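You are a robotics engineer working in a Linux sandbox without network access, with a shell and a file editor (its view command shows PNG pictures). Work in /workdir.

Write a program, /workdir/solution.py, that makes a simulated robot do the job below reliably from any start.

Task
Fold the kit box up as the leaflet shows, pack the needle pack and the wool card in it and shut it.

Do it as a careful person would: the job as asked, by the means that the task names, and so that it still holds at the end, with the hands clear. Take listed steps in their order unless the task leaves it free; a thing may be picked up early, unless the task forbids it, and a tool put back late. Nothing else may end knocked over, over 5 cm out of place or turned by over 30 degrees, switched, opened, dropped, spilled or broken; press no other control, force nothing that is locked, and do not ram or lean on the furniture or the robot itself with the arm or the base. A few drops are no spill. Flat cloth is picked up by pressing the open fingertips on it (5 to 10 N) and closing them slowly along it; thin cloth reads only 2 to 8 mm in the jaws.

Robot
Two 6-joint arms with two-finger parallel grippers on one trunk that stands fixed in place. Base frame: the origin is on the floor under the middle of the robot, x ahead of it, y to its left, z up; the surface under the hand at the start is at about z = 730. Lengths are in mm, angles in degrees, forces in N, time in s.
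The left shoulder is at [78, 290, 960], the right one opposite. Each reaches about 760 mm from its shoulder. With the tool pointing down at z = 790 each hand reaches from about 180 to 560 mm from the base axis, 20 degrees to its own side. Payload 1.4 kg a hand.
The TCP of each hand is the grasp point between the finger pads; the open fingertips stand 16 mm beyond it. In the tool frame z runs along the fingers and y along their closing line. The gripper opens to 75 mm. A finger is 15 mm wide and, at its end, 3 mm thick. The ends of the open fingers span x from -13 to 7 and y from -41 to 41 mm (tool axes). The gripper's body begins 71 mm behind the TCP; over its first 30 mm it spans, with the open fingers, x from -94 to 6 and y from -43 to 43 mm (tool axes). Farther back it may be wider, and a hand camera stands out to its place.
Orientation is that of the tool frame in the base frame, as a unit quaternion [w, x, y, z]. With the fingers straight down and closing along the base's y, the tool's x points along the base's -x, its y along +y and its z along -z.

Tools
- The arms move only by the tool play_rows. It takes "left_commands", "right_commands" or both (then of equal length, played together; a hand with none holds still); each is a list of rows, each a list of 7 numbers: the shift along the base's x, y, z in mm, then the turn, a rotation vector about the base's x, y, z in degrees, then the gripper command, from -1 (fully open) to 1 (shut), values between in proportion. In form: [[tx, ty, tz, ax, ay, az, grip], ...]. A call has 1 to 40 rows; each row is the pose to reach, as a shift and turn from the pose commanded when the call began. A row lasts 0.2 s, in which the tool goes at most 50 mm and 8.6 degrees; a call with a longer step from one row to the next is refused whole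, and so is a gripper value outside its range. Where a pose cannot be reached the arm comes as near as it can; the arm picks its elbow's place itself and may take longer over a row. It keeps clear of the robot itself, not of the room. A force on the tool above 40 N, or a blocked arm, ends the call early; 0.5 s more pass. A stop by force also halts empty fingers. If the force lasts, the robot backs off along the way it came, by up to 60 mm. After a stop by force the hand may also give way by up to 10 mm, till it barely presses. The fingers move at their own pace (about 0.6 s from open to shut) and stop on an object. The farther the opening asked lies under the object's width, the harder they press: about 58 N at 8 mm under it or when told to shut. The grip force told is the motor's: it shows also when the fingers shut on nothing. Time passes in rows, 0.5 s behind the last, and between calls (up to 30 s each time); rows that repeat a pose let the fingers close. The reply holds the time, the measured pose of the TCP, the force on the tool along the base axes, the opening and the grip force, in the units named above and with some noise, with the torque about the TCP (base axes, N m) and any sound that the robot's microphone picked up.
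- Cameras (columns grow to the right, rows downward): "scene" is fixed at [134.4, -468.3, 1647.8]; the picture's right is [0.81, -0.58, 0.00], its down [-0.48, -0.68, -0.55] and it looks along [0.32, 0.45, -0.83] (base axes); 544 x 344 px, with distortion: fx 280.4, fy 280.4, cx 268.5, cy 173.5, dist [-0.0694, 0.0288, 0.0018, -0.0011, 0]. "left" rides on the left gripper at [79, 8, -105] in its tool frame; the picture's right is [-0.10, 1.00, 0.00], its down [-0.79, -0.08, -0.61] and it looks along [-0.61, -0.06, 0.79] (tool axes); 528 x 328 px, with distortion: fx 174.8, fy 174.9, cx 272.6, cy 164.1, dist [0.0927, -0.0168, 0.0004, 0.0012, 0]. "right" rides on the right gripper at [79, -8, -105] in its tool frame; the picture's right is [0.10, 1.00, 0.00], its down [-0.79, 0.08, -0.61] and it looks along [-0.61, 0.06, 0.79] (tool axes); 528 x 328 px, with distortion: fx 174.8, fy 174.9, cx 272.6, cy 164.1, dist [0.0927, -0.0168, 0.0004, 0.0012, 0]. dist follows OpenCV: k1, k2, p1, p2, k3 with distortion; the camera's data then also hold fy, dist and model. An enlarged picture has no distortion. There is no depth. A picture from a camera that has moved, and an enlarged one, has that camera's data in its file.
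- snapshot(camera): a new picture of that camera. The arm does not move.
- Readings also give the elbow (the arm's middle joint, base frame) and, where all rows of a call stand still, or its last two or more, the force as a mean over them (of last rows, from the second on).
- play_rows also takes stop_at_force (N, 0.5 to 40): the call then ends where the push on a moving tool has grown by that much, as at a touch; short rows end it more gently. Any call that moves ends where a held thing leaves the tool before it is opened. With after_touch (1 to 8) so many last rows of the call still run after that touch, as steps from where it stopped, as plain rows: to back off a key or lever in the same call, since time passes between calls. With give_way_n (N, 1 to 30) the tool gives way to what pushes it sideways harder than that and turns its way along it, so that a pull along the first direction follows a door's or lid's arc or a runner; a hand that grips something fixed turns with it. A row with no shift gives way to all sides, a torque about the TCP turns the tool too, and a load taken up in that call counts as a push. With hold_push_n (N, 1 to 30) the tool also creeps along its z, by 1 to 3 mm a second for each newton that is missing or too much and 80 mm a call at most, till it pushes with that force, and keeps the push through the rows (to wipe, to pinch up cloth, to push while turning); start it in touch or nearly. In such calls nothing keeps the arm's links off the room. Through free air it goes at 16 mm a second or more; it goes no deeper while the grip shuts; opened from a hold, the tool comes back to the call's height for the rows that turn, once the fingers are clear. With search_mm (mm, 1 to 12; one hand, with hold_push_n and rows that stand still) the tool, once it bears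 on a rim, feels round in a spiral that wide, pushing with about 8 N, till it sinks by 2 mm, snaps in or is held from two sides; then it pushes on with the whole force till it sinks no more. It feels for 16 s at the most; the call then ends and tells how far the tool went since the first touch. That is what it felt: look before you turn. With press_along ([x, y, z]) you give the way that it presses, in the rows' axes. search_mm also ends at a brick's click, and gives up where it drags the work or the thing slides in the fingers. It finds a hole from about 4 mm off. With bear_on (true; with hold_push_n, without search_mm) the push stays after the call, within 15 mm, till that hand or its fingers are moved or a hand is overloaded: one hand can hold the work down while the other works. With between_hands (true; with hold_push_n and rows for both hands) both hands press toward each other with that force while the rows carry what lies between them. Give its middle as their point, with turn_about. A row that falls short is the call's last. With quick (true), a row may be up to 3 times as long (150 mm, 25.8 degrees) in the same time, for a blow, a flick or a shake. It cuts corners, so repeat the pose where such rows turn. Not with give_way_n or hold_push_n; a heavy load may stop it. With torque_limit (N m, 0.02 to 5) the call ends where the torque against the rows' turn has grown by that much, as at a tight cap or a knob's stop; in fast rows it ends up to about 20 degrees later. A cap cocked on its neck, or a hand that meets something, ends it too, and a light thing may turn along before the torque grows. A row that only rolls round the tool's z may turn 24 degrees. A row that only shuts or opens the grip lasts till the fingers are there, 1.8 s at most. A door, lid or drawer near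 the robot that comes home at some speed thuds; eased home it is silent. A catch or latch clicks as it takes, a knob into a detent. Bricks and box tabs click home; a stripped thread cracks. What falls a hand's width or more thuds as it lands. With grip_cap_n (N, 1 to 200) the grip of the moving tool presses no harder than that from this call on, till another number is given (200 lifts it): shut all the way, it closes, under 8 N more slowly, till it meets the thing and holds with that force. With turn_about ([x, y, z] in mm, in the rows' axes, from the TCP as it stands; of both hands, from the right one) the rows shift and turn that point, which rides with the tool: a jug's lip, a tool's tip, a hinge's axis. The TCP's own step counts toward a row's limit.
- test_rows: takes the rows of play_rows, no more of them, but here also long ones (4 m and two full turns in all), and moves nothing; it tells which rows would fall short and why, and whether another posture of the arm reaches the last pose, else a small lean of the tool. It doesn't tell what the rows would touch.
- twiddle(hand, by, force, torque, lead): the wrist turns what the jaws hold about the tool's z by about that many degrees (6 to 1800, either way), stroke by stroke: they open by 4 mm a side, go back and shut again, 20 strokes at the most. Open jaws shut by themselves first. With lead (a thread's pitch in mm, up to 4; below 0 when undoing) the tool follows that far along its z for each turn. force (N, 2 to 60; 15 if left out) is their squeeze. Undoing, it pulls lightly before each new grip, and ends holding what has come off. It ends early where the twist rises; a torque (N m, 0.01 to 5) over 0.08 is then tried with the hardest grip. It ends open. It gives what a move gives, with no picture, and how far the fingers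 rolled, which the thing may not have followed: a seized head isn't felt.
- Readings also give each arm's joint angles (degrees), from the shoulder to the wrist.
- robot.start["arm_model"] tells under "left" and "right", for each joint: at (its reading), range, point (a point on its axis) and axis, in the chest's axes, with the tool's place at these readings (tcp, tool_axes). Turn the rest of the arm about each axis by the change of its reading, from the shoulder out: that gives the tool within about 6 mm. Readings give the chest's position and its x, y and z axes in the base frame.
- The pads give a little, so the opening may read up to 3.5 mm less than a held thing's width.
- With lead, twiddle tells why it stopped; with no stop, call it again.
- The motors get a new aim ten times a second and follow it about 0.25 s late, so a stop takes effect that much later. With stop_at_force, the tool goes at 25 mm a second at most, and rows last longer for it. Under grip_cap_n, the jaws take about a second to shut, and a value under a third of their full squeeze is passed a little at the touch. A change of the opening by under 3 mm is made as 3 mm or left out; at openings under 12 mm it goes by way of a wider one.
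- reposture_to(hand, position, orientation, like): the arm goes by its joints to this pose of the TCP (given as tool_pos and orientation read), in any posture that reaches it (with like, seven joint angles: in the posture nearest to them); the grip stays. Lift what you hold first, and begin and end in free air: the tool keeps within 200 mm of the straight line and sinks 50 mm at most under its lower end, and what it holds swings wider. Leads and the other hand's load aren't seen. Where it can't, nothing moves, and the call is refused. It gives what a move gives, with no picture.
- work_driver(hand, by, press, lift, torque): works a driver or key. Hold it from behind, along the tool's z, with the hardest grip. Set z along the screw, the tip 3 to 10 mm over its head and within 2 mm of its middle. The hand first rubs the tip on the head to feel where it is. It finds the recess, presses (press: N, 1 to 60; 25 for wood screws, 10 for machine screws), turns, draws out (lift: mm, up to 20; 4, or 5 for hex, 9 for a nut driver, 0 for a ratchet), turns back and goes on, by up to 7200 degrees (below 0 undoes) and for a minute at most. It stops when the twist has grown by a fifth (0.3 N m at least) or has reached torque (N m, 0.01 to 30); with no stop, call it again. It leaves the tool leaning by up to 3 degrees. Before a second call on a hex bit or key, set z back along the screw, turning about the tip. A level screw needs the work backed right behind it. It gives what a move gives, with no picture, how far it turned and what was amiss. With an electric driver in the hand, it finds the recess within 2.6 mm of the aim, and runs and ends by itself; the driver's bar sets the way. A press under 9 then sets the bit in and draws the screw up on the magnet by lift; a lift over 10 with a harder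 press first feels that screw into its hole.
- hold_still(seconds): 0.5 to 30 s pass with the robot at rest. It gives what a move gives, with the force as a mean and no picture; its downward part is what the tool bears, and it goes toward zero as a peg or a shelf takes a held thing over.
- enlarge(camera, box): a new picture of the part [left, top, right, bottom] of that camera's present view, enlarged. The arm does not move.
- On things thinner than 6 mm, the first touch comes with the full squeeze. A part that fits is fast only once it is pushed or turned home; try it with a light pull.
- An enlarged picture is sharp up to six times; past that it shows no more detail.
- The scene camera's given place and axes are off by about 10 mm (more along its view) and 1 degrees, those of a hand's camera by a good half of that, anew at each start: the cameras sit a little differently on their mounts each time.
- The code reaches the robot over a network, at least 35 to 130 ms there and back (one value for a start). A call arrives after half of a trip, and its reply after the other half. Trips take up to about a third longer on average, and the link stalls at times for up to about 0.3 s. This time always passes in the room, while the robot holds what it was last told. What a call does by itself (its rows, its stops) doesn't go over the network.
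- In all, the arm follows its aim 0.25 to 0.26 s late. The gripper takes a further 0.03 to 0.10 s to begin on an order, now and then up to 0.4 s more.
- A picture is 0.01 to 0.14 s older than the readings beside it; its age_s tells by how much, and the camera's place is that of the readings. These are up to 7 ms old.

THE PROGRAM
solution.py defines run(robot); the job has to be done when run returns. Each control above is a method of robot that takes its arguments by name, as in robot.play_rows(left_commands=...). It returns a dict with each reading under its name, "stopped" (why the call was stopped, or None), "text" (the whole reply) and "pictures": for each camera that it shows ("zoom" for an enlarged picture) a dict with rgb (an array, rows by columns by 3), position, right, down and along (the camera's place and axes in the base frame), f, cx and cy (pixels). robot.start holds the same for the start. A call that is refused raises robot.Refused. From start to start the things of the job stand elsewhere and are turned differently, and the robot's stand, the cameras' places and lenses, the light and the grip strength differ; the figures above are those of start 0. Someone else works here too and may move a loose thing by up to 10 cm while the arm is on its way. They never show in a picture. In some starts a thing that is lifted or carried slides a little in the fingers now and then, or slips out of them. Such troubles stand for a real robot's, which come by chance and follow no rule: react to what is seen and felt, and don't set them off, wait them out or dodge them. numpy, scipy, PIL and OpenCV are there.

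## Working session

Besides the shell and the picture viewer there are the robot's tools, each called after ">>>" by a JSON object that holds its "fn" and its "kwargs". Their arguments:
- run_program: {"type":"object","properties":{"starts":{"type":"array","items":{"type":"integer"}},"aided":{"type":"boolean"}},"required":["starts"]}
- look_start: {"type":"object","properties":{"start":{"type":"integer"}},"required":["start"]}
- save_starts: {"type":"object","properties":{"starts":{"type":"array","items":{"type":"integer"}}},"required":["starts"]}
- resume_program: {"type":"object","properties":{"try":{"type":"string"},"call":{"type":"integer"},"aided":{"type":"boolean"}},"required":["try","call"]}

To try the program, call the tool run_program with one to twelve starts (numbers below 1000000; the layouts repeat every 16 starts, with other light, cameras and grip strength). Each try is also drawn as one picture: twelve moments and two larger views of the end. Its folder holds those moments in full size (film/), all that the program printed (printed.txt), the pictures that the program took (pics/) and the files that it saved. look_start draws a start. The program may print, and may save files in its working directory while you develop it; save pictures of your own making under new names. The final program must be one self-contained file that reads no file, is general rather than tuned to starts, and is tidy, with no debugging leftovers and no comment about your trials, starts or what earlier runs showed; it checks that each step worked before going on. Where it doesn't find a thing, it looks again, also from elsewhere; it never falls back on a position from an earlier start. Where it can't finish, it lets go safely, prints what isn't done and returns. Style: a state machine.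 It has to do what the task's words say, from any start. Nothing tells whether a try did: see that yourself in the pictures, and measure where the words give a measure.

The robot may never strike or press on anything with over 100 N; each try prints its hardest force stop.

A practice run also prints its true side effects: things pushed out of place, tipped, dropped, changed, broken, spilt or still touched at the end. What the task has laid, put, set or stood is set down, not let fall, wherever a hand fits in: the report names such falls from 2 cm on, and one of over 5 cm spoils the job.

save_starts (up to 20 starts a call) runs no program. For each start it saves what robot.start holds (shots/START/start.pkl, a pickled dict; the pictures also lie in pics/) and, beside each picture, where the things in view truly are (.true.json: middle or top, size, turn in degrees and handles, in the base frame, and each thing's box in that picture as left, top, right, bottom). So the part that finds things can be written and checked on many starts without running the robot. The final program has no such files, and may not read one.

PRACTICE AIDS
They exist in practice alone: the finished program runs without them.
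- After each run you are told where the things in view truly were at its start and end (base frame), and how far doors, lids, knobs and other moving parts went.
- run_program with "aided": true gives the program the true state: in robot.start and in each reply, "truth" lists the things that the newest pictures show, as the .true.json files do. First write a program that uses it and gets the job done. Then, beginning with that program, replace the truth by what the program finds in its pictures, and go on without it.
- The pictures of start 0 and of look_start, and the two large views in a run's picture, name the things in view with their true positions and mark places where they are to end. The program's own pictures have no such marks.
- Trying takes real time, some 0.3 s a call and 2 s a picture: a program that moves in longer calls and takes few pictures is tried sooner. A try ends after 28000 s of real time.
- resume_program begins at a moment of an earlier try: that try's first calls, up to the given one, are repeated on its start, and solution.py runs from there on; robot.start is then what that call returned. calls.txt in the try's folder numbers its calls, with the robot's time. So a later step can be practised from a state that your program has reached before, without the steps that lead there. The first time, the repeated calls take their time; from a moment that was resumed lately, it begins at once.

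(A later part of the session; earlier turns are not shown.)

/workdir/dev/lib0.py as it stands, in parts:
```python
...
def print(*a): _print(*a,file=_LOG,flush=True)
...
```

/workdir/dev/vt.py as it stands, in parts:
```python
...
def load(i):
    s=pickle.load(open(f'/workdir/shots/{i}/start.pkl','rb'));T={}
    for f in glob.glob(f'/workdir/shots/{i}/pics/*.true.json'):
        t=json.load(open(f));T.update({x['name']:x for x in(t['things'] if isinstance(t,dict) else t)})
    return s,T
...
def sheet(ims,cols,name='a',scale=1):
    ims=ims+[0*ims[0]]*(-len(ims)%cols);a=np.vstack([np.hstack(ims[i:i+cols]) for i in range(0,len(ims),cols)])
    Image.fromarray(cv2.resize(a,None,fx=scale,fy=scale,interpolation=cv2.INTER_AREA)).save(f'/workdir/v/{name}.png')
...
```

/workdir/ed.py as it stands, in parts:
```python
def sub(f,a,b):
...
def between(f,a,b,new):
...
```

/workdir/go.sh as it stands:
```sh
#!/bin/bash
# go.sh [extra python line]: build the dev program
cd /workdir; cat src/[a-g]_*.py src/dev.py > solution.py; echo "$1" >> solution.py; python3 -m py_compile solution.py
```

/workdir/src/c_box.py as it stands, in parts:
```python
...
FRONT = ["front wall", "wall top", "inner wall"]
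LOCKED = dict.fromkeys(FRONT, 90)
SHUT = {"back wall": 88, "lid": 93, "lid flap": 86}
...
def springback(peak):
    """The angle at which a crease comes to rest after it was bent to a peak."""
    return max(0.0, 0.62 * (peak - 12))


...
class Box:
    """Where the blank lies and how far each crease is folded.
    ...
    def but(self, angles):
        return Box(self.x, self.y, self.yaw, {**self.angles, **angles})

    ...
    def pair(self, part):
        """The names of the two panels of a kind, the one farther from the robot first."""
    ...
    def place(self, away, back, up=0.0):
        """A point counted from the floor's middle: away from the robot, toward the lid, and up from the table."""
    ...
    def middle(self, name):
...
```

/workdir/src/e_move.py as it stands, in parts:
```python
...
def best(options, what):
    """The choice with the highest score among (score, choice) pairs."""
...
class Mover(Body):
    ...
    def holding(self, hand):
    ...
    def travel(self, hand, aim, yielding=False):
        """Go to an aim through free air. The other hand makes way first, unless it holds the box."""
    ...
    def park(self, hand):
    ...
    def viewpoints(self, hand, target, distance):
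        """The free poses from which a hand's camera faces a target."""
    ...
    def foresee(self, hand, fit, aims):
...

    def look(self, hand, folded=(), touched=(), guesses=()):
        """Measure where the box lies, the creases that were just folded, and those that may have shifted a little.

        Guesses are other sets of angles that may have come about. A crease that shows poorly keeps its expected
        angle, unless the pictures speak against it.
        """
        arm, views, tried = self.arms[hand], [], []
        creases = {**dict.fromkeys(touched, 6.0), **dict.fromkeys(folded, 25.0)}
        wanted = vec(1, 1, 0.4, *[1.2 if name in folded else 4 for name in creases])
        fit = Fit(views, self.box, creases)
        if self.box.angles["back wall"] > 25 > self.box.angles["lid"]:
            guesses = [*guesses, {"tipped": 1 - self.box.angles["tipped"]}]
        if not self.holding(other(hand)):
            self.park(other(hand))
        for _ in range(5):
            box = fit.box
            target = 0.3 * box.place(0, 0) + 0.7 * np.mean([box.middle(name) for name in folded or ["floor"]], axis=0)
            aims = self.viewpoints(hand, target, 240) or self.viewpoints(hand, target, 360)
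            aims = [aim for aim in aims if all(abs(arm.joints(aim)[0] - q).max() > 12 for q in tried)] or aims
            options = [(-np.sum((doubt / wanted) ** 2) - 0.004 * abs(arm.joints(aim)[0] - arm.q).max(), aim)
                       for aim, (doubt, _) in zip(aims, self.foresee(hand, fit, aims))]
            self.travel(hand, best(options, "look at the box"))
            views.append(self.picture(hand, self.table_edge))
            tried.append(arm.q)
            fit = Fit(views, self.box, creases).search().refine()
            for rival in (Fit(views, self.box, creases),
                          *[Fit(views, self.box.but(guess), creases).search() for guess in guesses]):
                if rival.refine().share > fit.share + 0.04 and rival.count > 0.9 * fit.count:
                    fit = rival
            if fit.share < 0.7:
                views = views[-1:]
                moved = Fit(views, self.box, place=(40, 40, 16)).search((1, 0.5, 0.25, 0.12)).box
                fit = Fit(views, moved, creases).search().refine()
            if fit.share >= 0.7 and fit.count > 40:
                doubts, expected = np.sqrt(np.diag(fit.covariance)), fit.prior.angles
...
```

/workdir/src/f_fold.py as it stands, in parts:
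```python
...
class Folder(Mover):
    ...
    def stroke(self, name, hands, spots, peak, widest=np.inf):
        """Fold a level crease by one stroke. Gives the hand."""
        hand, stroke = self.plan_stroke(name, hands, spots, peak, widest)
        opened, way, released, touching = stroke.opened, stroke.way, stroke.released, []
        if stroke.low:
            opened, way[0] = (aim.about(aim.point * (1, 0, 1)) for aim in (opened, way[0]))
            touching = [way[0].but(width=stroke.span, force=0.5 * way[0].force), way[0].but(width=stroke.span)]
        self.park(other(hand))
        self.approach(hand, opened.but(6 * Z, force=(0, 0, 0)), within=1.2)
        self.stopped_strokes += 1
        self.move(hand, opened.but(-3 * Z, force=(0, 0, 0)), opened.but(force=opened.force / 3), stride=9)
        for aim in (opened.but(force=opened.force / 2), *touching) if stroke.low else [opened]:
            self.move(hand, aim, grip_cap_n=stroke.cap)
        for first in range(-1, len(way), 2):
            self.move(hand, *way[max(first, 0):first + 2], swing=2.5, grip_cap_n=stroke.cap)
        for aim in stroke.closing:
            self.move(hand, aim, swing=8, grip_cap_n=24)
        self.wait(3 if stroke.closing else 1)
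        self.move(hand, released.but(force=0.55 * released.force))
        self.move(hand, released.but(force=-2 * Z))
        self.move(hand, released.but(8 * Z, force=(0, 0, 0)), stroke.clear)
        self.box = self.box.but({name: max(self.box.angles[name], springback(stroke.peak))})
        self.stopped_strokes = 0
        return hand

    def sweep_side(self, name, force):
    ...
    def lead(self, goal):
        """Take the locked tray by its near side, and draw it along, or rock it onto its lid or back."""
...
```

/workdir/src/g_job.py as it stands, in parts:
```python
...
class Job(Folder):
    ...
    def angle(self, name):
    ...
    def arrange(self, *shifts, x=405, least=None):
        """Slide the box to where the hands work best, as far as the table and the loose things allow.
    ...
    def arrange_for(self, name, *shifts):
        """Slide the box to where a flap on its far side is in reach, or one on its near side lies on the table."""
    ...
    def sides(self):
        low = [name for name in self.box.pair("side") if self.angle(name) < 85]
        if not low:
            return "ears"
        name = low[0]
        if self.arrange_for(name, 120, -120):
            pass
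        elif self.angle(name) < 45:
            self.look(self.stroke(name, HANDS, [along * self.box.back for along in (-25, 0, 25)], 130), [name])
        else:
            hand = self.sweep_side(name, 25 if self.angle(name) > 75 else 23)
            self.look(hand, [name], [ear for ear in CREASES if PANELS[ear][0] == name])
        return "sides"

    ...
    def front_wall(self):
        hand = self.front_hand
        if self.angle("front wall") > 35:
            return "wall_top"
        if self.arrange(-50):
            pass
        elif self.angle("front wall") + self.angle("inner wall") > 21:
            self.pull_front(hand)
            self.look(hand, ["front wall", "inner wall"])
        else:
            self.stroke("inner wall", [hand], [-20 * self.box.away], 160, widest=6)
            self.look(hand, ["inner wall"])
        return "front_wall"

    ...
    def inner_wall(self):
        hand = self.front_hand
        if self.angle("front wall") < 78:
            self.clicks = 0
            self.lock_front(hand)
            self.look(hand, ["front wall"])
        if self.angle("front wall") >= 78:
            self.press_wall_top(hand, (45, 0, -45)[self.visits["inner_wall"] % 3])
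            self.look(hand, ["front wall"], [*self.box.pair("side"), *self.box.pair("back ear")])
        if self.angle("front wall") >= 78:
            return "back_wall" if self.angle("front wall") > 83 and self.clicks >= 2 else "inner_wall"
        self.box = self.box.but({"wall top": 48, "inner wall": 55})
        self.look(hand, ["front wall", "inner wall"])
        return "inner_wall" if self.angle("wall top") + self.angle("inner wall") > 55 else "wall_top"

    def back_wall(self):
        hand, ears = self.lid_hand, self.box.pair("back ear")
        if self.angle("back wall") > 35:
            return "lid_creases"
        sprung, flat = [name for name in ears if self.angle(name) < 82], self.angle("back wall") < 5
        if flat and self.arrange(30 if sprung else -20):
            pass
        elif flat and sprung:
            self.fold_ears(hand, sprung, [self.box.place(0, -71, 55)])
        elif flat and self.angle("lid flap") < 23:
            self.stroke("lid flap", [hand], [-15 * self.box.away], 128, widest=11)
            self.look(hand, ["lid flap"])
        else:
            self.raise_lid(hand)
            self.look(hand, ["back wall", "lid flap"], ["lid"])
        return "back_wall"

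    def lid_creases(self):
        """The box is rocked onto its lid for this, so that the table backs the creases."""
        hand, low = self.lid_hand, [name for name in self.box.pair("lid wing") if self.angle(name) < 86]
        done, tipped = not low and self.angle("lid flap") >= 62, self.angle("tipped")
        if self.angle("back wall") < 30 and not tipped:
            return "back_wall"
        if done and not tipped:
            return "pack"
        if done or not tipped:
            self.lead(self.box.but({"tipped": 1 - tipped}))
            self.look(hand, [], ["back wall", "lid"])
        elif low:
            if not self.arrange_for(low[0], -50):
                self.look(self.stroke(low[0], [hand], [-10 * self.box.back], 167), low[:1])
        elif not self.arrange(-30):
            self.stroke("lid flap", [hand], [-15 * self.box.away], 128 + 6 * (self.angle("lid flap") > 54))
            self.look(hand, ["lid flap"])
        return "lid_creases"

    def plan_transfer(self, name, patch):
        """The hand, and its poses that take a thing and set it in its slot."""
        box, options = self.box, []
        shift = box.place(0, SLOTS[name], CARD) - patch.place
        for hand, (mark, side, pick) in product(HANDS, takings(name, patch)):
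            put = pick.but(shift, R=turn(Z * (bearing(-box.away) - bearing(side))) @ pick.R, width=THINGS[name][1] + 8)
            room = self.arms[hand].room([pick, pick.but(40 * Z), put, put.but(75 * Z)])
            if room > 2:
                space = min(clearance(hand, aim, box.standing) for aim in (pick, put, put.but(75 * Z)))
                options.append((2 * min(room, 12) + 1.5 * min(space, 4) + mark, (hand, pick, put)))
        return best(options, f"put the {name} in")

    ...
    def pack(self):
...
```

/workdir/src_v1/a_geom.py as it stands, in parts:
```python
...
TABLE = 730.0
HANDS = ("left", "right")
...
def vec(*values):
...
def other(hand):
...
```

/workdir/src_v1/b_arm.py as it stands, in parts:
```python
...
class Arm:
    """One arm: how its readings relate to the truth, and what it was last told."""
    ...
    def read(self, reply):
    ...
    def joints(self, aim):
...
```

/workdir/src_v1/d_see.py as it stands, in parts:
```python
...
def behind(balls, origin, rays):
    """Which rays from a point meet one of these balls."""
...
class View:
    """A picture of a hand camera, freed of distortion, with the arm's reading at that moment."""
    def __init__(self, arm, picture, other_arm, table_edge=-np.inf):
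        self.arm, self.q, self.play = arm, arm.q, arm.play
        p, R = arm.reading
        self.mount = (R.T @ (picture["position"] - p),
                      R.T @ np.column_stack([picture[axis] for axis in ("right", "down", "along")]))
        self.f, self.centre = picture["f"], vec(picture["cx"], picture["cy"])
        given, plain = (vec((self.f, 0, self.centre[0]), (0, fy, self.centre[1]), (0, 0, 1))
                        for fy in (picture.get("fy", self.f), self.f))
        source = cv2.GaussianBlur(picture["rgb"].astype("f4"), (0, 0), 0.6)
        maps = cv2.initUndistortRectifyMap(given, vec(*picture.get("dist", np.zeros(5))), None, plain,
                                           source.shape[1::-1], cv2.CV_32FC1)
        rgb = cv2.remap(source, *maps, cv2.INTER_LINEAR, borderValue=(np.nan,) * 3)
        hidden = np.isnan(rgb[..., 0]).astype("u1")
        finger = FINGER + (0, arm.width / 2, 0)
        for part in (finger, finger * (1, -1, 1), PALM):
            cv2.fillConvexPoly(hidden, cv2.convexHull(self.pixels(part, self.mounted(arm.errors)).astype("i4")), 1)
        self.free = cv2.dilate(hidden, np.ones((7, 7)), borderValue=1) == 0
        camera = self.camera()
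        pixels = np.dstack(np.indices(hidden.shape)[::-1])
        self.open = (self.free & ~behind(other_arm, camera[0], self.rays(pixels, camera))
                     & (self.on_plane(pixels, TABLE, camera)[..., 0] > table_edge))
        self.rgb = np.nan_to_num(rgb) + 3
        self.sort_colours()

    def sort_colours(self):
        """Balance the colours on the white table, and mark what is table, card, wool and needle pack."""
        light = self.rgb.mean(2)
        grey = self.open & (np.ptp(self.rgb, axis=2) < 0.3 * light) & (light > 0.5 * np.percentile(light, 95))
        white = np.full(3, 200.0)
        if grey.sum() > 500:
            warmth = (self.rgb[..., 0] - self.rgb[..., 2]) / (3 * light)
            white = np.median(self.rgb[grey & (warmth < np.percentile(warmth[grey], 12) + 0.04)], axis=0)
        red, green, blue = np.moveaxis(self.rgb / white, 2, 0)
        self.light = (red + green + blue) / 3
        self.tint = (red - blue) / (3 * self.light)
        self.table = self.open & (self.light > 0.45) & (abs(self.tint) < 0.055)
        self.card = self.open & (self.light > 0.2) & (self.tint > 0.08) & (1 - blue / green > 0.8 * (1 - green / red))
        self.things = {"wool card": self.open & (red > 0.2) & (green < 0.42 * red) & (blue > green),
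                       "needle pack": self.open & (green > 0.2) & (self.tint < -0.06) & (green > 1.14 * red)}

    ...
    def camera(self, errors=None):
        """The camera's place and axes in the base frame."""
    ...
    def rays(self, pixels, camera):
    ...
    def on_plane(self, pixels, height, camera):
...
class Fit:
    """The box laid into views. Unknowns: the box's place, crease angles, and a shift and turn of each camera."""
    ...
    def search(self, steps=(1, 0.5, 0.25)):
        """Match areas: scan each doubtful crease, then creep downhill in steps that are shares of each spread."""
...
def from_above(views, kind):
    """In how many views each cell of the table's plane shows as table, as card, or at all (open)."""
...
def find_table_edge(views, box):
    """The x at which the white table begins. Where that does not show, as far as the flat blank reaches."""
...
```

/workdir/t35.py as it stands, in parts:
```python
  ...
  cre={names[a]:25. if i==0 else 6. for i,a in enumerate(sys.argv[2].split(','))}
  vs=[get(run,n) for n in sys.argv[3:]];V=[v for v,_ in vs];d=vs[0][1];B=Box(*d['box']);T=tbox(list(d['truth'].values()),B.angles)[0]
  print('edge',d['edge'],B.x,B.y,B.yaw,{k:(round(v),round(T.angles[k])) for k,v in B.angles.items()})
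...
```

View /workdir/v/a.png

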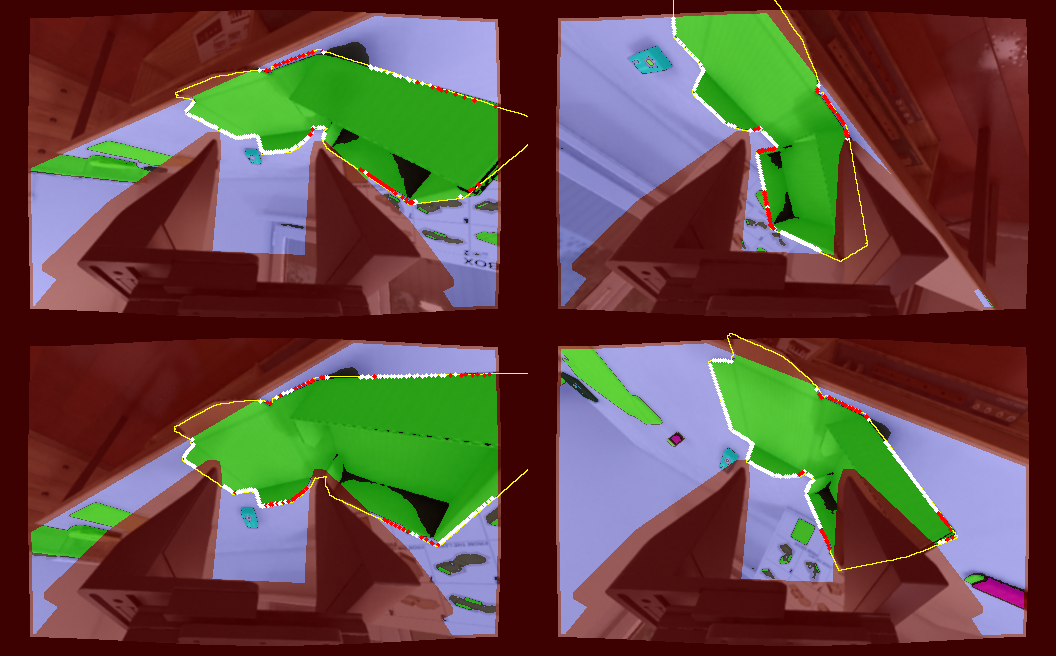

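```bash
cd /workdir && cat ed.py && python3 - <<'EOF'
from ed import *
sub('src/d_see.py','''        self.open = (self.free & ~behind(other_arm, camera[0], self.rays(pixels, camera))
                     & (self.on_plane(pixels, TABLE, camera)[..., 0] > table_edge))
        self.rgb = np.nan_to_num(rgb) + 3
        self.sort_colours()

    def sort_colours(self):
        """Balance the colours on the white table, and mark what is table, card, wool and needle pack."""
        light = self.rgb.mean(2)
        grey = self.open & (np.ptp(self.rgb, axis=2) < 0.3 * light) & (light > 0.5 * np.percentile(light, 95))
''','''        self.open = self.free & ~behind(other_arm, camera[0], self.rays(pixels, camera))
        self.rgb = np.nan_to_num(rgb) + 3
        self.sort_colours(self.open & (self.on_plane(pixels, TABLE, camera)[..., 0] > table_edge))

    def sort_colours(self, inland):
        """Balance the colours on the white table, and mark what is table, card, wool and needle pack.

        Card counts only over the table, since a wooden floor has the same colour.
        """
        light = self.rgb.mean(2)
        grey = inland & (np.ptp(self.rgb, axis=2) < 0.3 * light) & (light > 0.5 * np.percentile(light, 95))
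''')
sub('src/d_see.py','''self.card = self.open & (self.light > 0.2)''','''self.card = inland & (self.light > 0.2)''')
EOF
cat >> t35.py <<'EOF'
EOF
sed -i "s/B=Box(\*d\['box'\]);T=tbox/B=Box(*d['box']).but({'front wall':90,'wall top':84,'inner wall':96,'left front ear':90,'right front ear':90,'left side':89,'right side':89} if d['box'][3]['front wall']>80 else {});T=tbox/" t35.py
python3 t35.py 090 rlw,bw 845 847 850 852;python3 t35.py 090 rlw,bw 872 874 877;python3 t35.py 090 rlw,bw 894 896 898
```

```text
def sub(f,a,b):
    f='/workdir/src/'+f+'.py';s=open(f).read();assert s.count(a)==1,(f,a,s.count(a));open(f,'w').write(s.replace(a,b))
def between(f,a,b,new):
    f='/workdir/src/'+f+'.py';s=open(f).read();assert s.count(a)==1,(f,a,s.count(a));i=s.index(a);j=s.index(b,i+1);open(f,'w').write(s[:i]+new+s[j:])
edge 365.0 473.0416144894763 51.50029464491883 175.9254973723324 {'left side': (89, 89), 'right side': (89, 89), 'left front ear': (90, 90), 'right front ear': (90, 90), 'left back ear': (94, 91), 'right back ear': (90, 90), 'front wall': (90, 90), 'wall top': (84, 84), 'inner wall': (96, 96), 'back wall': (38, 36), 'lid': (0, 0), 'left lid wing': (88, 87), 'right lid wing': (17, 17), 'lid flap': (7, 6), 'tipped': (1, 1)}
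1 search 0.95 147 [-1.4 -2.3  0.2  2.9 -2.6] [20, 36] [1.7 1.7 0.4 7.7 0.4]
1 plain 0.95 147 [-1.4 -2.3  0.2  2.9 -2.6] [20, 36] [1.6 1.7 0.4 7.7 0.4]
1 true 0.96 148 [-2.2 -2.6  0.4  0.1 -0.6] [17, 36] [1.6 1.7 0.4 7.7 0.4]
2 search 0.9 289 [-1.4 -1.7  0.1  5.4 -2.6] [23, 36] [1.3 1.2 0.4 8.5 0.3]
2 plain 0.91 290 [-1.3 -1.7  0.1  5.5 -2.6] [23, 36] [1.3 1.2 0.4 8.5 0.3]
2 true 0.92 287 [-2.1 -2.2  0.4  1.1 -0.5] [18, 36] [1.3 1.2 0.3 7.5 0.3]
3 search 0.93 434 [-1.7 -2.1  0.2  5.3 -2.7] [23, 36] [0.9 1.  0.3 6.5 0.3]
3 plain 0.93 434 [-1.7 -2.1  0.3  5.3 -2.7] [23, 36] [0.9 1.  0.3 6.5 0.3]
3 true 0.94 427 [-2.3 -2.6  0.5  0.2 -0.6] [17, 36] [0.9 1.  0.2 6.  0.3]
4 search 0.95 611 [-1.9 -2.6  0.3  5.  -2.7] [22, 36] [0.8 0.9 0.2 5.5 0.2]
4 plain 0.95 611 [-1.9 -2.6  0.3  5.  -2.7] [22, 36] [0.8 0.9 0.2 5.5 0.2]
4 true 0.95 601 [-2.4 -2.8  0.5  0.7 -0.6] [18, 36] [0.8 0.9 0.2 6.  0.3]
edge 365.0 467.80150781327956 51.12255489337624 176.5486710916818 {'left side': (89, 89), 'right side': (89, 89), 'left front ear': (90, 90), 'right front ear': (90, 90), 'left back ear': (94, 91), 'right back ear': (90, 89), 'front wall': (90, 90), 'wall top': (84, 84), 'inner wall': (96, 96), 'back wall': (38, 36), 'lid': (0, 0), 'left lid wing': (88, 87), 'right lid wing': (87, 33), 'lid flap': (7, 6), 'tipped': (1, 1)}
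1 search 0.88 173 [ 6.5  5.5 -0.3 -3.7 -3.6] [84, 35] [1.8 1.9 0.5 3.4 0.9]
1 plain 0.88 172 [ 6.5  5.5 -0.2 -3.9 -3.5] [84, 35] [1.8 1.9 0.5 3.4 0.9]
1 true 0.95 163 [ 6.6  5.5 -0.2  0.  -1.2] [33, 35] [ 1.8  1.9  0.5 25.   0.9]
2 search 0.89 276 [  6.7   4.3  -0.3 -18.1  -3.8] [69, 35] [1.2 1.4 0.3 6.3 0.6]
2 plain 0.76 277 [ 6.7  4.3 -0.3 -3.8 -3.8] [84, 35] [1.2 1.4 0.3 2.9 0.6]
2 true 0.93 274 [ 6.7  4.  -0.2  0.  -1.3] [33, 35] [ 1.2  1.4  0.3 25.   0.6]
3 search 0.89 455 [  6.3   2.2  -0.1 -24.   -4.2] [63, 34] [1.  1.1 0.2 7.2 0.6]
3 plain 0.74 466 [ 6.3  2.2 -0.1 -4.  -4.2] [83, 34] [1.  1.1 0.2 2.7 0.6]
3 true 0.93 458 [ 6.2  1.8 -0.  -7.8 -1.7] [25, 34] [ 1.   1.1  0.2 20.2  0.5]
edge 365.0 474.6358313201891 58.611564401596404 176.3529195410455 {'left side': (89, 89), 'right side': (89, 89), 'left front ear': (90, 90), 'right front ear': (90, 90), 'left back ear': (94, 91), 'right back ear': (90, 89), 'front wall': (90, 90), 'wall top': (84, 84), 'inner wall': (96, 96), 'back wall': (38, 36), 'lid': (0, 0), 'left lid wing': (88, 87), 'right lid wing': (96, 13), 'lid flap': (7, 6), 'tipped': (1, 1)}
1 search 0.87 138 [-3.7 -1.7  0.6 -0.5 -2.6] [96, 36] [1.9 2.1 0.4 5.1 1. ]
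1 plain 0.87 138 [-3.7 -1.8  0.6 -1.  -2.6] [95, 36] [1.9 2.1 0.4 5.2 1. ]
1 true 0.9 138 [-3.8 -2.3  0.3 -1.6 -0.9] [12, 35] [ 1.9  2.1  0.4 24.5  0.9]
2 search 0.83 243 [-3.6 -1.9  0.6  8.1 -2.8] [104, 36] [1.3 1.4 0.3 3.2 0.7]
2 plain 0.9 244 [-3.6 -2.   0.6 -2.4 -2.8] [94, 36] [1.3 1.4 0.3 3.3 0.7]
2 true 0.92 243 [-3.6 -2.1  0.4 -2.9 -0.9] [10, 35] [ 1.3  1.5  0.3 24.3  0.7]
3 search 0.9 309 [-3.8 -3.8  0.7 -3.9 -3.4] [92, 35] [1.  1.2 0.2 3.  0.6]
3 plain 0.92 316 [-3.8 -3.7  0.7 -5.  -3.4] [91, 35] [1.  1.2 0.2 3.3 0.6]
3 true 0.94 316 [-3.8 -3.9  0.5 -6.3 -1.5] [7, 35] [ 1.   1.2  0.2 21.2  0.6]Traceback (most recent call last):
  File "<stdin>", line 2, in <module>
  File "/workdir/ed.py", line 2, in sub
    f='/workdir/src/'+f+'.py';s=open(f).read();assert s.count(a)==1,(f,a,s.count(a));open(f,'w').write(s.replace(a,b))
                                ~~~~^^^
FileNotFoundError: [Errno 2] No such file or directory: '/workdir/src/src/d_see.py.py'
```

View /workdir/v/a.png

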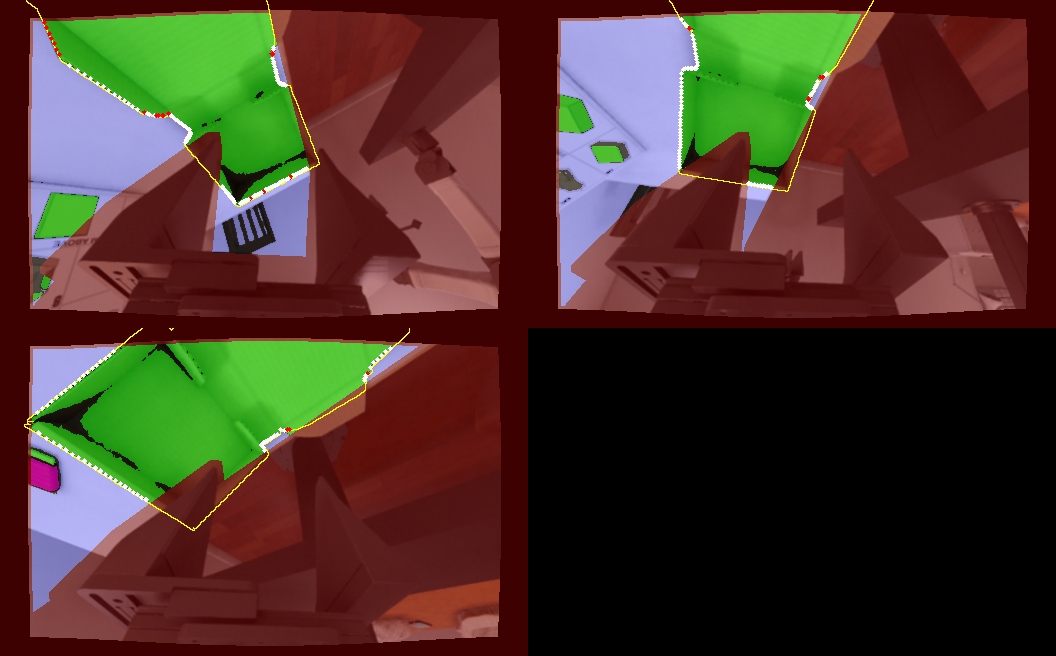

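```bash
cd /workdir && python3 - <<'EOF'
from ed import *
sub('d_see','''        self.open = (self.free & ~behind(other_arm, camera[0], self.rays(pixels, camera))
                     & (self.on_plane(pixels, TABLE, camera)[..., 0] > table_edge))
        self.rgb = np.nan_to_num(rgb) + 3
        self.sort_colours()

    def sort_colours(self):
        """Balance the colours on the white table, and mark what is table, card, wool and needle pack."""
        light = self.rgb.mean(2)
        grey = self.open & (np.ptp(self.rgb, axis=2) < 0.3 * light) & (light > 0.5 * np.percentile(light, 95))
''','''        self.open = self.free & ~behind(other_arm, camera[0], self.rays(pixels, camera))
        self.rgb = np.nan_to_num(rgb) + 3
        self.sort_colours(self.open & (self.on_plane(pixels, TABLE, camera)[..., 0] > table_edge))

    def sort_colours(self, inland):
        """Balance the colours on the white table, and mark what is table, card, wool and needle pack.

        Card counts only over the table, since a wooden floor has the same colour.
        """
        light = self.rgb.mean(2)
        grey = inland & (np.ptp(self.rgb, axis=2) < 0.3 * light) & (light > 0.5 * np.percentile(light, 95))
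''')
sub('d_see','''self.card = self.open & (self.light > 0.2)''','''self.card = inland & (self.light > 0.2)''')
EOF
python3 t35.py 090 rlw,bw 845 847 850 852|grep -v edge;python3 t35.py 090 rlw,bw 872 874 877|grep -v edge;python3 t35.py 090 rlw,bw 894 896 898|grep -v edge
```

```text
1 search 0.95 152 [-1.4 -2.4  0.2  1.4 -2.7] [19, 36] [1.6 1.7 0.4 4.2 0.4]
1 plain 0.95 151 [-1.3 -2.3  0.2  1.6 -2.6] [19, 36] [1.6 1.7 0.4 4.2 0.4]
1 true 0.96 151 [-2.2 -2.7  0.4 -1.  -0.7] [16, 36] [1.6 1.7 0.4 5.  0.4]
2 search 0.9 293 [-1.2 -1.7  0.1  3.1 -2.6] [21, 36] [1.3 1.2 0.4 3.4 0.3]
2 plain 0.9 292 [-1.2 -1.7  0.1  3.1 -2.6] [21, 36] [1.3 1.2 0.4 3.4 0.3]
2 true 0.92 292 [-2.1 -2.1  0.4  1.1 -0.5] [18, 36] [1.3 1.2 0.3 4.3 0.3]
3 search 0.92 442 [-1.6 -2.1  0.3  2.6 -2.7] [20, 36] [0.9 1.  0.3 3.4 0.3]
3 plain 0.92 442 [-1.6 -2.1  0.3  2.4 -2.7] [20, 36] [0.9 1.  0.3 3.5 0.3]
3 true 0.93 434 [-2.2 -2.5  0.5 -0.  -0.6] [17, 36] [0.9 1.  0.2 3.9 0.3]
4 search 0.95 620 [-1.9 -2.7  0.4  1.8 -2.7] [19, 36] [0.8 0.9 0.2 2.7 0.2]
4 plain 0.95 619 [-1.9 -2.7  0.4  1.9 -2.7] [19, 36] [0.8 0.9 0.2 3.  0.2]
4 true 0.95 613 [-2.4 -2.9  0.5 -0.2 -0.6] [17, 36] [0.8 0.9 0.2 2.3 0.2]
1 search 0.88 171 [ 6.5  5.5 -0.2 -4.  -3.5] [83, 35] [1.8 1.9 0.5 3.5 0.9]
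1 plain 0.88 170 [ 6.6  5.6 -0.2 -4.1 -3.5] [83, 35] [1.8 1.9 0.5 3.4 0.9]
1 true 0.95 161 [ 6.6  5.5 -0.3  0.  -1.2] [33, 35] [ 1.8  1.9  0.5 25.   0.9]
2 search 0.89 277 [  6.7   4.3  -0.3 -18.6  -3.7] [69, 35] [1.2 1.4 0.3 3.8 0.6]
2 plain 0.75 273 [ 6.7  4.3 -0.3 -3.9 -3.7] [84, 35] [1.2 1.4 0.3 2.9 0.6]
2 true 0.92 274 [ 6.6  4.  -0.2  2.6 -1.3] [35, 35] [ 1.2  1.4  0.3 23.8  0.6]
3 search 0.89 456 [  6.3   2.2  -0.1 -34.   -4.2] [53, 34] [1.  1.1 0.2 6.6 0.6]
3 plain 0.74 465 [ 6.3  2.2 -0.1 -4.  -4.2] [83, 34] [1.  1.1 0.2 2.7 0.6]
3 true 0.94 473 [ 6.1  1.7  0.  -7.8 -1.6] [25, 34] [ 1.   1.1  0.2 16.9  0.5]
1 search 0.89 151 [-3.8 -1.8  0.6 -1.6 -2.6] [95, 36] [1.8 2.1 0.4 4.5 0.9]
1 plain 0.89 151 [-3.8 -1.8  0.6 -1.6 -2.6] [95, 36] [1.8 2.1 0.4 4.5 0.9]
1 true 0.9 152 [-3.9 -2.6  0.3 -8.6 -1. ] [5, 35] [ 1.8  2.   0.4 18.4  0.9]
2 search 0.91 275 [-3.6 -1.9  0.6 -3.1 -2.7] [93, 36] [1.3 1.5 0.3 3.3 0.7]
2 plain 0.91 274 [-3.6 -1.9  0.6 -2.8 -2.7] [93, 36] [1.3 1.5 0.3 3.3 0.7]
2 true 0.93 280 [ -3.7  -2.3   0.4 -14.5  -0.9] [-1, 35] [ 1.3  1.5  0.3 13.1  0.7]
3 search 0.92 354 [-3.8 -3.9  0.7 -5.7 -3.4] [90, 35] [1.  1.1 0.2 3.2 0.6]
3 plain 0.92 349 [-3.8 -3.9  0.7 -5.7 -3.4] [90, 35] [1.  1.1 0.2 3.2 0.6]
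3 true 0.94 352 [ -3.8  -4.    0.5 -12.8  -1.5] [1, 35] [ 1.   1.1  0.2 11.5  0.6]
```

View /workdir/v/a.png

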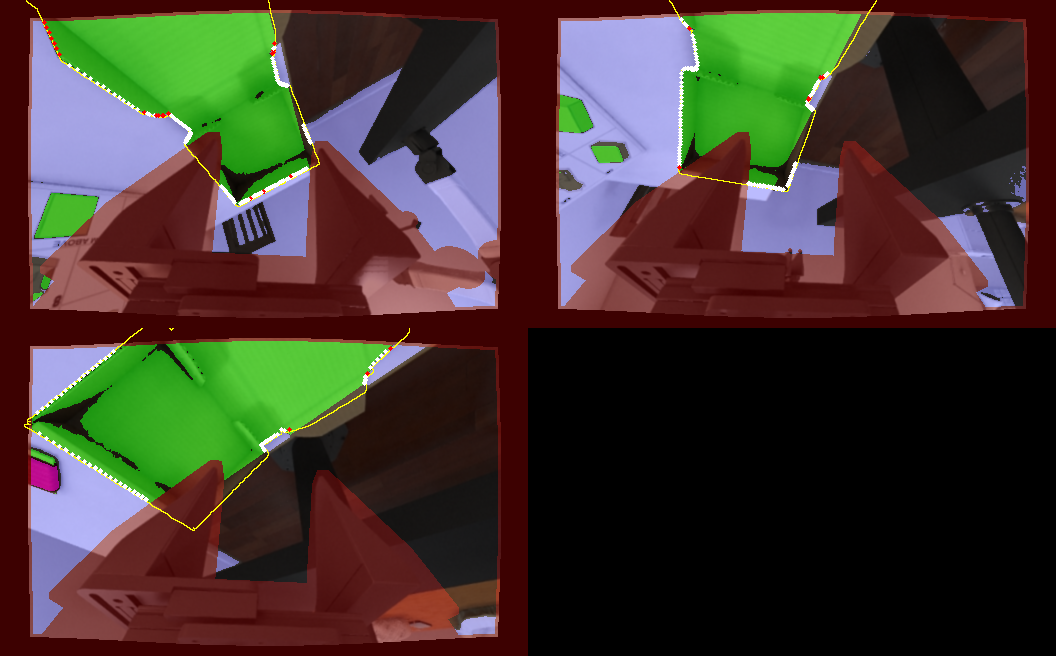

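```bash
cd /workdir && cat > t36.py <<'EOF'
exec(open('dev/vt.py').read())
ims=[]
for run in sys.argv[1:]:
    fs=sorted(glob.glob(f'runs/{run}/p*.pkl'));ds=[pickle.load(open(f,'rb')) for f in fs[:30]]
    k=[i for i,d in enumerate(ds) if d['box'] and abs(d['box'][0]-ds[-1]['box'][0])<40 or i<3];last=ds[23]
    V=[]
    for d in ds[2:20]:
        a=Arm.__new__(Arm);vars(a).update(d['arms'][d['hand']]);a.errors=last['arms'][d['hand']]['errors'];V.append(View(a,d['pic'],d['other']))
    w,s=from_above(V,'table'),from_above(V,'open');im=np.dstack([255*w/(s+.1)]*3);im[s==0]=(60,0,0);im=im.astype('u1')
    B=Box(*last['box']);e=last['edge'];print(run,e,B.x,B.y,B.yaw,find_table_edge(V,B))
    im[int((e-100)/5),::2]=(0,255,0)
    ims.append(cv2.resize(im[:110,40:240],None,fx=2,fy=2,interpolation=cv2.INTER_NEAREST))
sheet(ims,3)
EOF
ls -d runs/085*; python3 t36.py $(ls -d runs/085*|sed 's/runs\///')
```

```text
runs/085_start17
runs/085_start20
runs/085_start22
runs/085_start23
runs/085_start24
runs/085_start25
runs/085_start26
runs/085_start27
runs/085_start28
runs/085_start29
runs/085_start30
runs/085_start31Traceback (most recent call last):
  File "/workdir/t36.py", line 10, in <module>
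    B=Box(*last['box']);e=last['edge'];print(run,e,B.x,B.y,B.yaw,find_table_edge(V,B))
                                                                 ~~~~~~~~~~~~~~~^^^^^
  File "<string>", line 286, in find_table_edge
    val = self.func(instance)
  File "<string>", line 154, in cloud
    val = self.func(instance)
  File "<string>", line 148, in rim
  File "<string>", line 142, in placed
    val = self.func(instance)
  File "<string>", line 134, in frames
KeyError: 'tipped'
```

View /workdir/v/a.png

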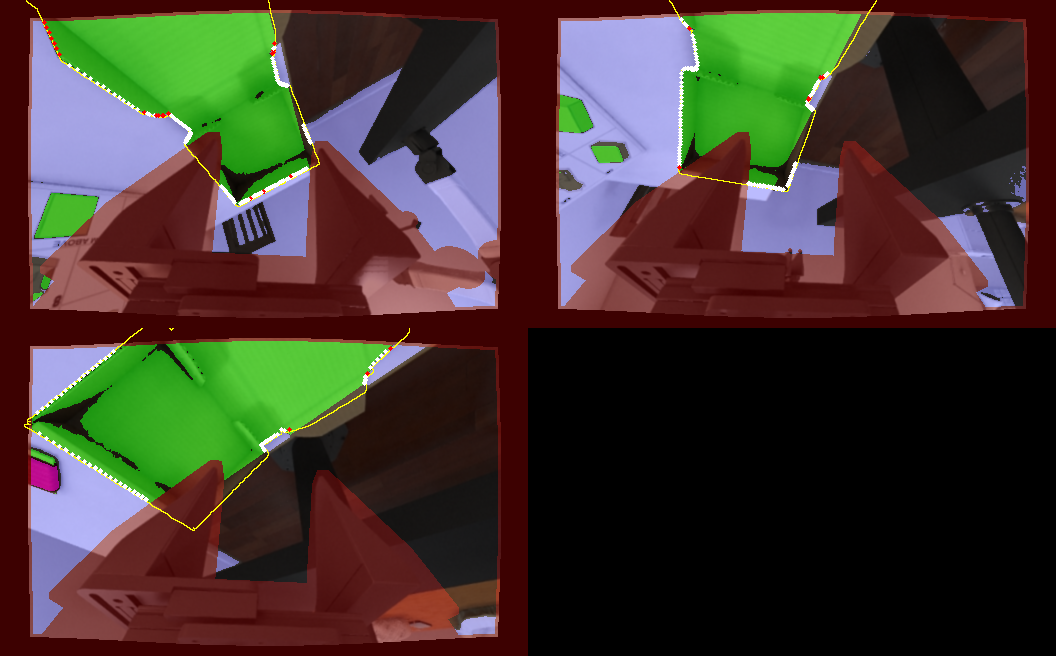

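```bash
cd /workdir && sed -i "s/B=Box(\*last\['box'\]);/B=Box(*last['box'][:3]);/" t36.py && python3 t36.py $(ls -d runs/085*|sed 's/runs\///')
```

```text
085_start17 210.0 408.73313433340763 1.4443857321618223 30.379258594908954 210.0
085_start20 195.0 408.4704588425675 25.16039526511574 21.328138337604805 195.0
085_start22 205.0 375.3347219327991 127.18170301624633 -2.566818375385983 205.0
085_start23 260.0 385.0 -110 3.0 260.0
085_start24 365.0 420.0 120 177.0 278.36139134353834
085_start25 155.0 366.14341553533643 67.93954225600308 34.96495127410802 155.0
085_start26 310.0 390.0 -120 3.0 305.0
085_start27 195.0 350.0 -40 3.0 195.0
085_start28 260.0 340 -20 3.0 255.0
085_start29 200.0 390.0 120 3.0 200.0
085_start30 300.0 445.47113026539125 -90.6407069379191 -27.517770925124474 300.0
085_start31 245.0 434.27737899382856 50.67771217143457 -21.72724332769902 245.0
```

View /workdir/v/a.png

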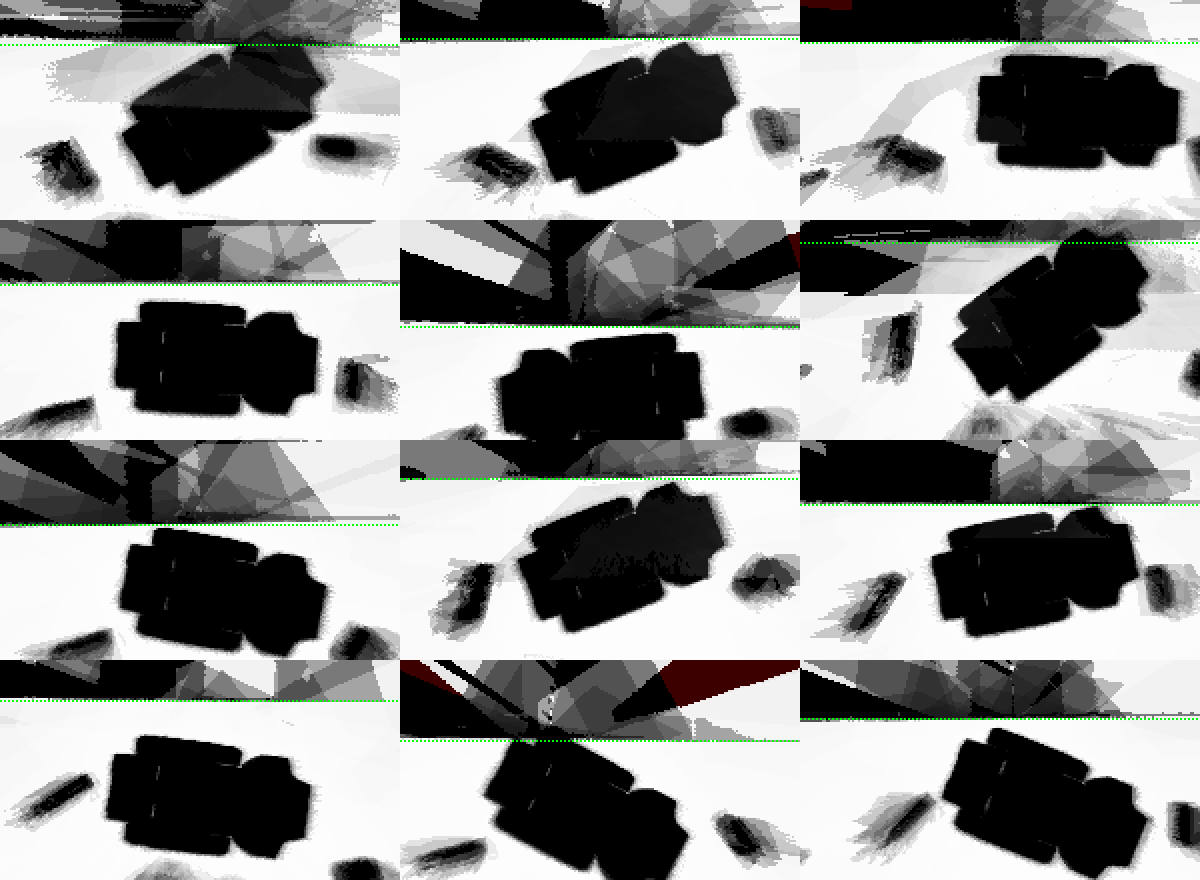

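```bash
cd /workdir && python3 - <<'EOF'
from ed import *
sub('c_box','''LOCKED = dict.fromkeys(FRONT, 90)''','''LOCKED = {"front wall": 90, "wall top": 84, "inner wall": 96}
TRAY = {**LOCKED, "left side": 89, "right side": 89, "left front ear": 90, "right front ear": 90}''')
between('e_move','''    def look(self, hand''','''            views.append(self.picture''','''    def look(self, hand, folded=(), touched=(), guesses=()):
        """Measure where the box lies, the creases that were just folded, and those that may have shifted a little.

        Guesses are other sets of angles that may have come about; the second view is chosen to show the first of
        them. A crease that shows poorly keeps its expected angle, unless the pictures speak against it.
        """
        arm, views, tried = self.arms[hand], [], []
        creases = {**dict.fromkeys(touched, 6.0), **dict.fromkeys(folded, 25.0)}
        rivals = [self.box.but(guess) for guess in guesses]
        if self.box.angles["back wall"] > 25 > self.box.angles["lid"]:
            creases = {"back wall": 4.0, **creases}
            rivals.append(self.box.but({"tipped": 1 - self.box.angles["tipped"]}))
        wanted = vec(1, 1, 0.4, *[1.2 if name in folded else 4 for name in creases])
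        fit = Fit(views, self.box, creases)
        if not self.holding(other(hand)):
            self.park(other(hand))
        for count in range(5):
            foreseen = Fit([], rivals[0], creases) if guesses and count == 1 else fit
            box = foreseen.box
            target = 0.3 * box.place(0, 0) + 0.7 * np.mean([box.middle(name) for name in folded or ["floor"]], axis=0)
            aims = self.viewpoints(hand, target, 240) or self.viewpoints(hand, target, 360)
            aims = [aim for aim in aims if all(abs(arm.joints(aim)[0] - q).max() > 12 for q in tried)] or aims
            options = [(-np.sum((doubt / wanted) ** 2) - 0.004 * abs(arm.joints(aim)[0] - arm.q).max(), aim)
                       for aim, (doubt, _) in zip(aims, self.foresee(hand, foreseen, aims))]
            self.travel(hand, best(options, "look at the box"))
''')
sub('e_move','''            for rival in (Fit(views, self.box, creases),
                          *[Fit(views, self.box.but(guess), creases).search() for guess in guesses]):''','''            for rival in (Fit(views, self.box, creases), *[Fit(views, box, creases).search() for box in rivals]):''')
sub('f_fold','''        """Fold a level crease by one stroke. Gives the hand."""''','''        """Fold a level crease by one stroke, and measure it."""''')
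sub('f_fold','''        self.box = self.box.but({name: max(self.box.angles[name], springback(stroke.peak))})
        self.stopped_strokes = 0
        return hand
''','''        self.stopped_strokes, before = 0, self.box.angles[name]
        self.box = self.box.but({name: max(before, springback(stroke.peak))})
        self.look(hand, [name], guesses=[{name: before}] if stroke.closing else [])
''')
sub('g_job','''self.look(self.stroke(name, HANDS, [along * self.box.back for along in (-25, 0, 25)], 130), [name])''','''self.stroke(name, HANDS, [along * self.box.back for along in (-25, 0, 25)], 130)''')
sub('g_job','''            self.look(hand, ["inner wall"])
''','')
sub('g_job','''            self.stroke("lid flap", [hand], [-15 * self.box.away], 128, widest=11)
            self.look(hand, ["lid flap"])
''','''            self.stroke("lid flap", [hand], [-15 * self.box.away], 128, widest=11)
''')
sub('g_job','''        if self.angle("front wall") >= 78:
            return "back_wall" if self.angle("front wall") > 83 and self.clicks >= 2 else "inner_wall"
''','''        if self.angle("front wall") > 83 and self.clicks >= 2:
            self.box = self.box.but(TRAY)
            return "back_wall"
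        if self.angle("front wall") >= 78:
            return "inner_wall"
''')
between('g_job','''    def lid_creases(self):''','''    def plan_transfer''','''    def lid_creases(self):
        """The box is rocked onto its lid for this, so that the table backs the creases."""
        hand, wings, tipped = self.lid_hand, self.box.pair("lid wing"), self.angle("tipped")
        low = [name for name in wings if self.angle(name) < (86 if tipped else 80)]
        done = not low and self.angle("lid flap") >= (62 if tipped else 56)
        if self.angle("back wall") < 30 and not tipped:
            return "back_wall"
        if done and not tipped:
            return "pack"
        if done or not tipped:
            self.lead(self.box.but({"tipped": 1 - tipped}))
            self.look(hand, [*wings, "lid flap"] if done else [], ["lid"])
        elif low:
            if not self.arrange_for(low[0], -50):
                self.stroke(low[0], [hand], [-10 * self.box.back], 167)
        elif not self.arrange(-30):
            self.stroke("lid flap", [hand], [-15 * self.box.away], 128 + 6 * (self.angle("lid flap") > 54))
        return "lid_creases"

''')
EOF
grep -n "LOCKED\|FRONT\b" src/*.py; cat mk.sh; ./mk.sh 8 7 2>&1 | tail -60
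```

```text
src/c_box.py:40:FRONT = ["front wall", "wall top", "inner wall"]
src/c_box.py:41:LOCKED = {"front wall": 90, "wall top": 84, "inner wall": 96}
src/c_box.py:42:TRAY = {**LOCKED, "left side": 89, "right side": 89, "left front ear": 90, "right front ear": 90}
src/f_fold.py:90:    rest, top, inner = (box.angles[name] for name in FRONT)
src/f_fold.py:95:        flap = box.but(dict(zip(FRONT, angles))).flap("inner wall", shift)
src/f_fold.py:405:        self.box = box.but(LOCKED)
src/f_fold.py:411:        self.box = self.box.but(LOCKED)
#!/bin/bash
cd /workdir; ./go.sh; export OMP_NUM_THREADS=1 OPENBLAS_NUM_THREADS=1
echo "$@" | tr ' ' '\n' | xargs -P2 -I{} sh -c 'python3 mock.py {} > /tmp/o{} 2>&1'
for n in "$@"; do echo "--- $n $(tail -n 2 /tmp/o$n | tr '\n' ' ' | cut -c1-150) $(grep 'slide to\|shove' /tmp/mk$n/log.txt | sed 's/.*slide to //;s/array//' | tr -d '\n')"; grep "!!\|TROUBLE" /tmp/mk$n/log.txt | cut -c1-170 | awk '!s[$0]++' | head -${MAXL:-8}; done
--- 8 The box is folded, packed and shut. mock ok 909 calls  (390,120,177)(475,80,177)(412,-50,177)(412,50,177)
--- 7 The box is folded, packed and shut. mock ok 871 calls  (385,-110,3)(420,-60,3)(375,-10,3)(405,-50,3)
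```

```bash
cd /workdir && ./go.sh "CHANGE=lambda j:setattr(j,'box',j.box.but(TRAY));MAXV={'back_wall':7,'lid_creases':22}"
```

```text
(no output)
```

>>> {"fn": "resume_program", "kwargs": {"try": "085_start24", "call": 672, "aided": true}}

```text
start 24: the program ran to its end; ended at 2295 s after 454 calls; force stops 0; side effects: none; picture: runs/091_start24/film.png
truly, at the start (base frame, mm): kit box middle [512.0, 70.0, 731.0], turned -173.0 degrees; needle pack middle [659.0, -326.0, 740.0], turned 150.0 degrees; kit box inside top [512.0, 68.0, 733.0], turned -173.0 degrees; wool card middle [578.0, 352.0, 739.0], turned -74.0 degrees; kit box right lid wing middle [434.0, -143.0, 731.0], turned to 0.0 degrees (shut 90.0, open 0.0); kit box lid flap middle [545.0, -220.0, 731.0], turned to 0.0 degrees (shut 90.0, open 0.0); kit box inner wall middle [493.0, 228.0, 731.0], turned to -0.0 degrees (shut 90.0, open 0.0); kit box right front ear middle [388.0, 159.0, 731.0], turned to -0.0 degrees (shut 90.0, open 0.0)
truly, at the end (base frame, mm): kit box middle [408.0, 29.0, 731.0], turned 179.0 degrees
truly, parts that move: kit box right lid wing turns from 90 (shut) to 0 (open) degrees: 0 at the start, 0 to 165.3 on the way, 96.6 at the end; kit box lid flap turns from 90 (shut) to 0 (open) degrees: 0 at the start, -13.1 to 130.8 on the way, 84.9 at the end; kit box inner wall turns from 90 (shut) to 0 (open) degrees: -0 at the start, -0 to 95.6 on the way, 94.7 at the end; kit box right front ear turns from 90 (shut) to 0 (open) degrees: -0 at the start, -0 to 89.6 on the way, 89.6 at the end; kit box right side turns from 90 (shut) to 0 (open) degrees: 88.8 at the start, 88.8 to 89.7 on the way, 89.7 at the end; kit box right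 back ear turns from 90 (shut) to 0 (open) degrees: 90.1 at the start, 86.5 to 90.1 on the way, 89.7 at the end; kit box wall top turns from 90 (shut) to 0 (open) degrees: 83.5 at the start, 83.5 to 84.5 on the way, 84.5 at the end; kit box front wall turns from 90 (shut) to 0 (open) degrees: 89.5 at the start, 89.4 to 89.7 on the way, 89.5 at the end
The box is folded, packed and shut.
```

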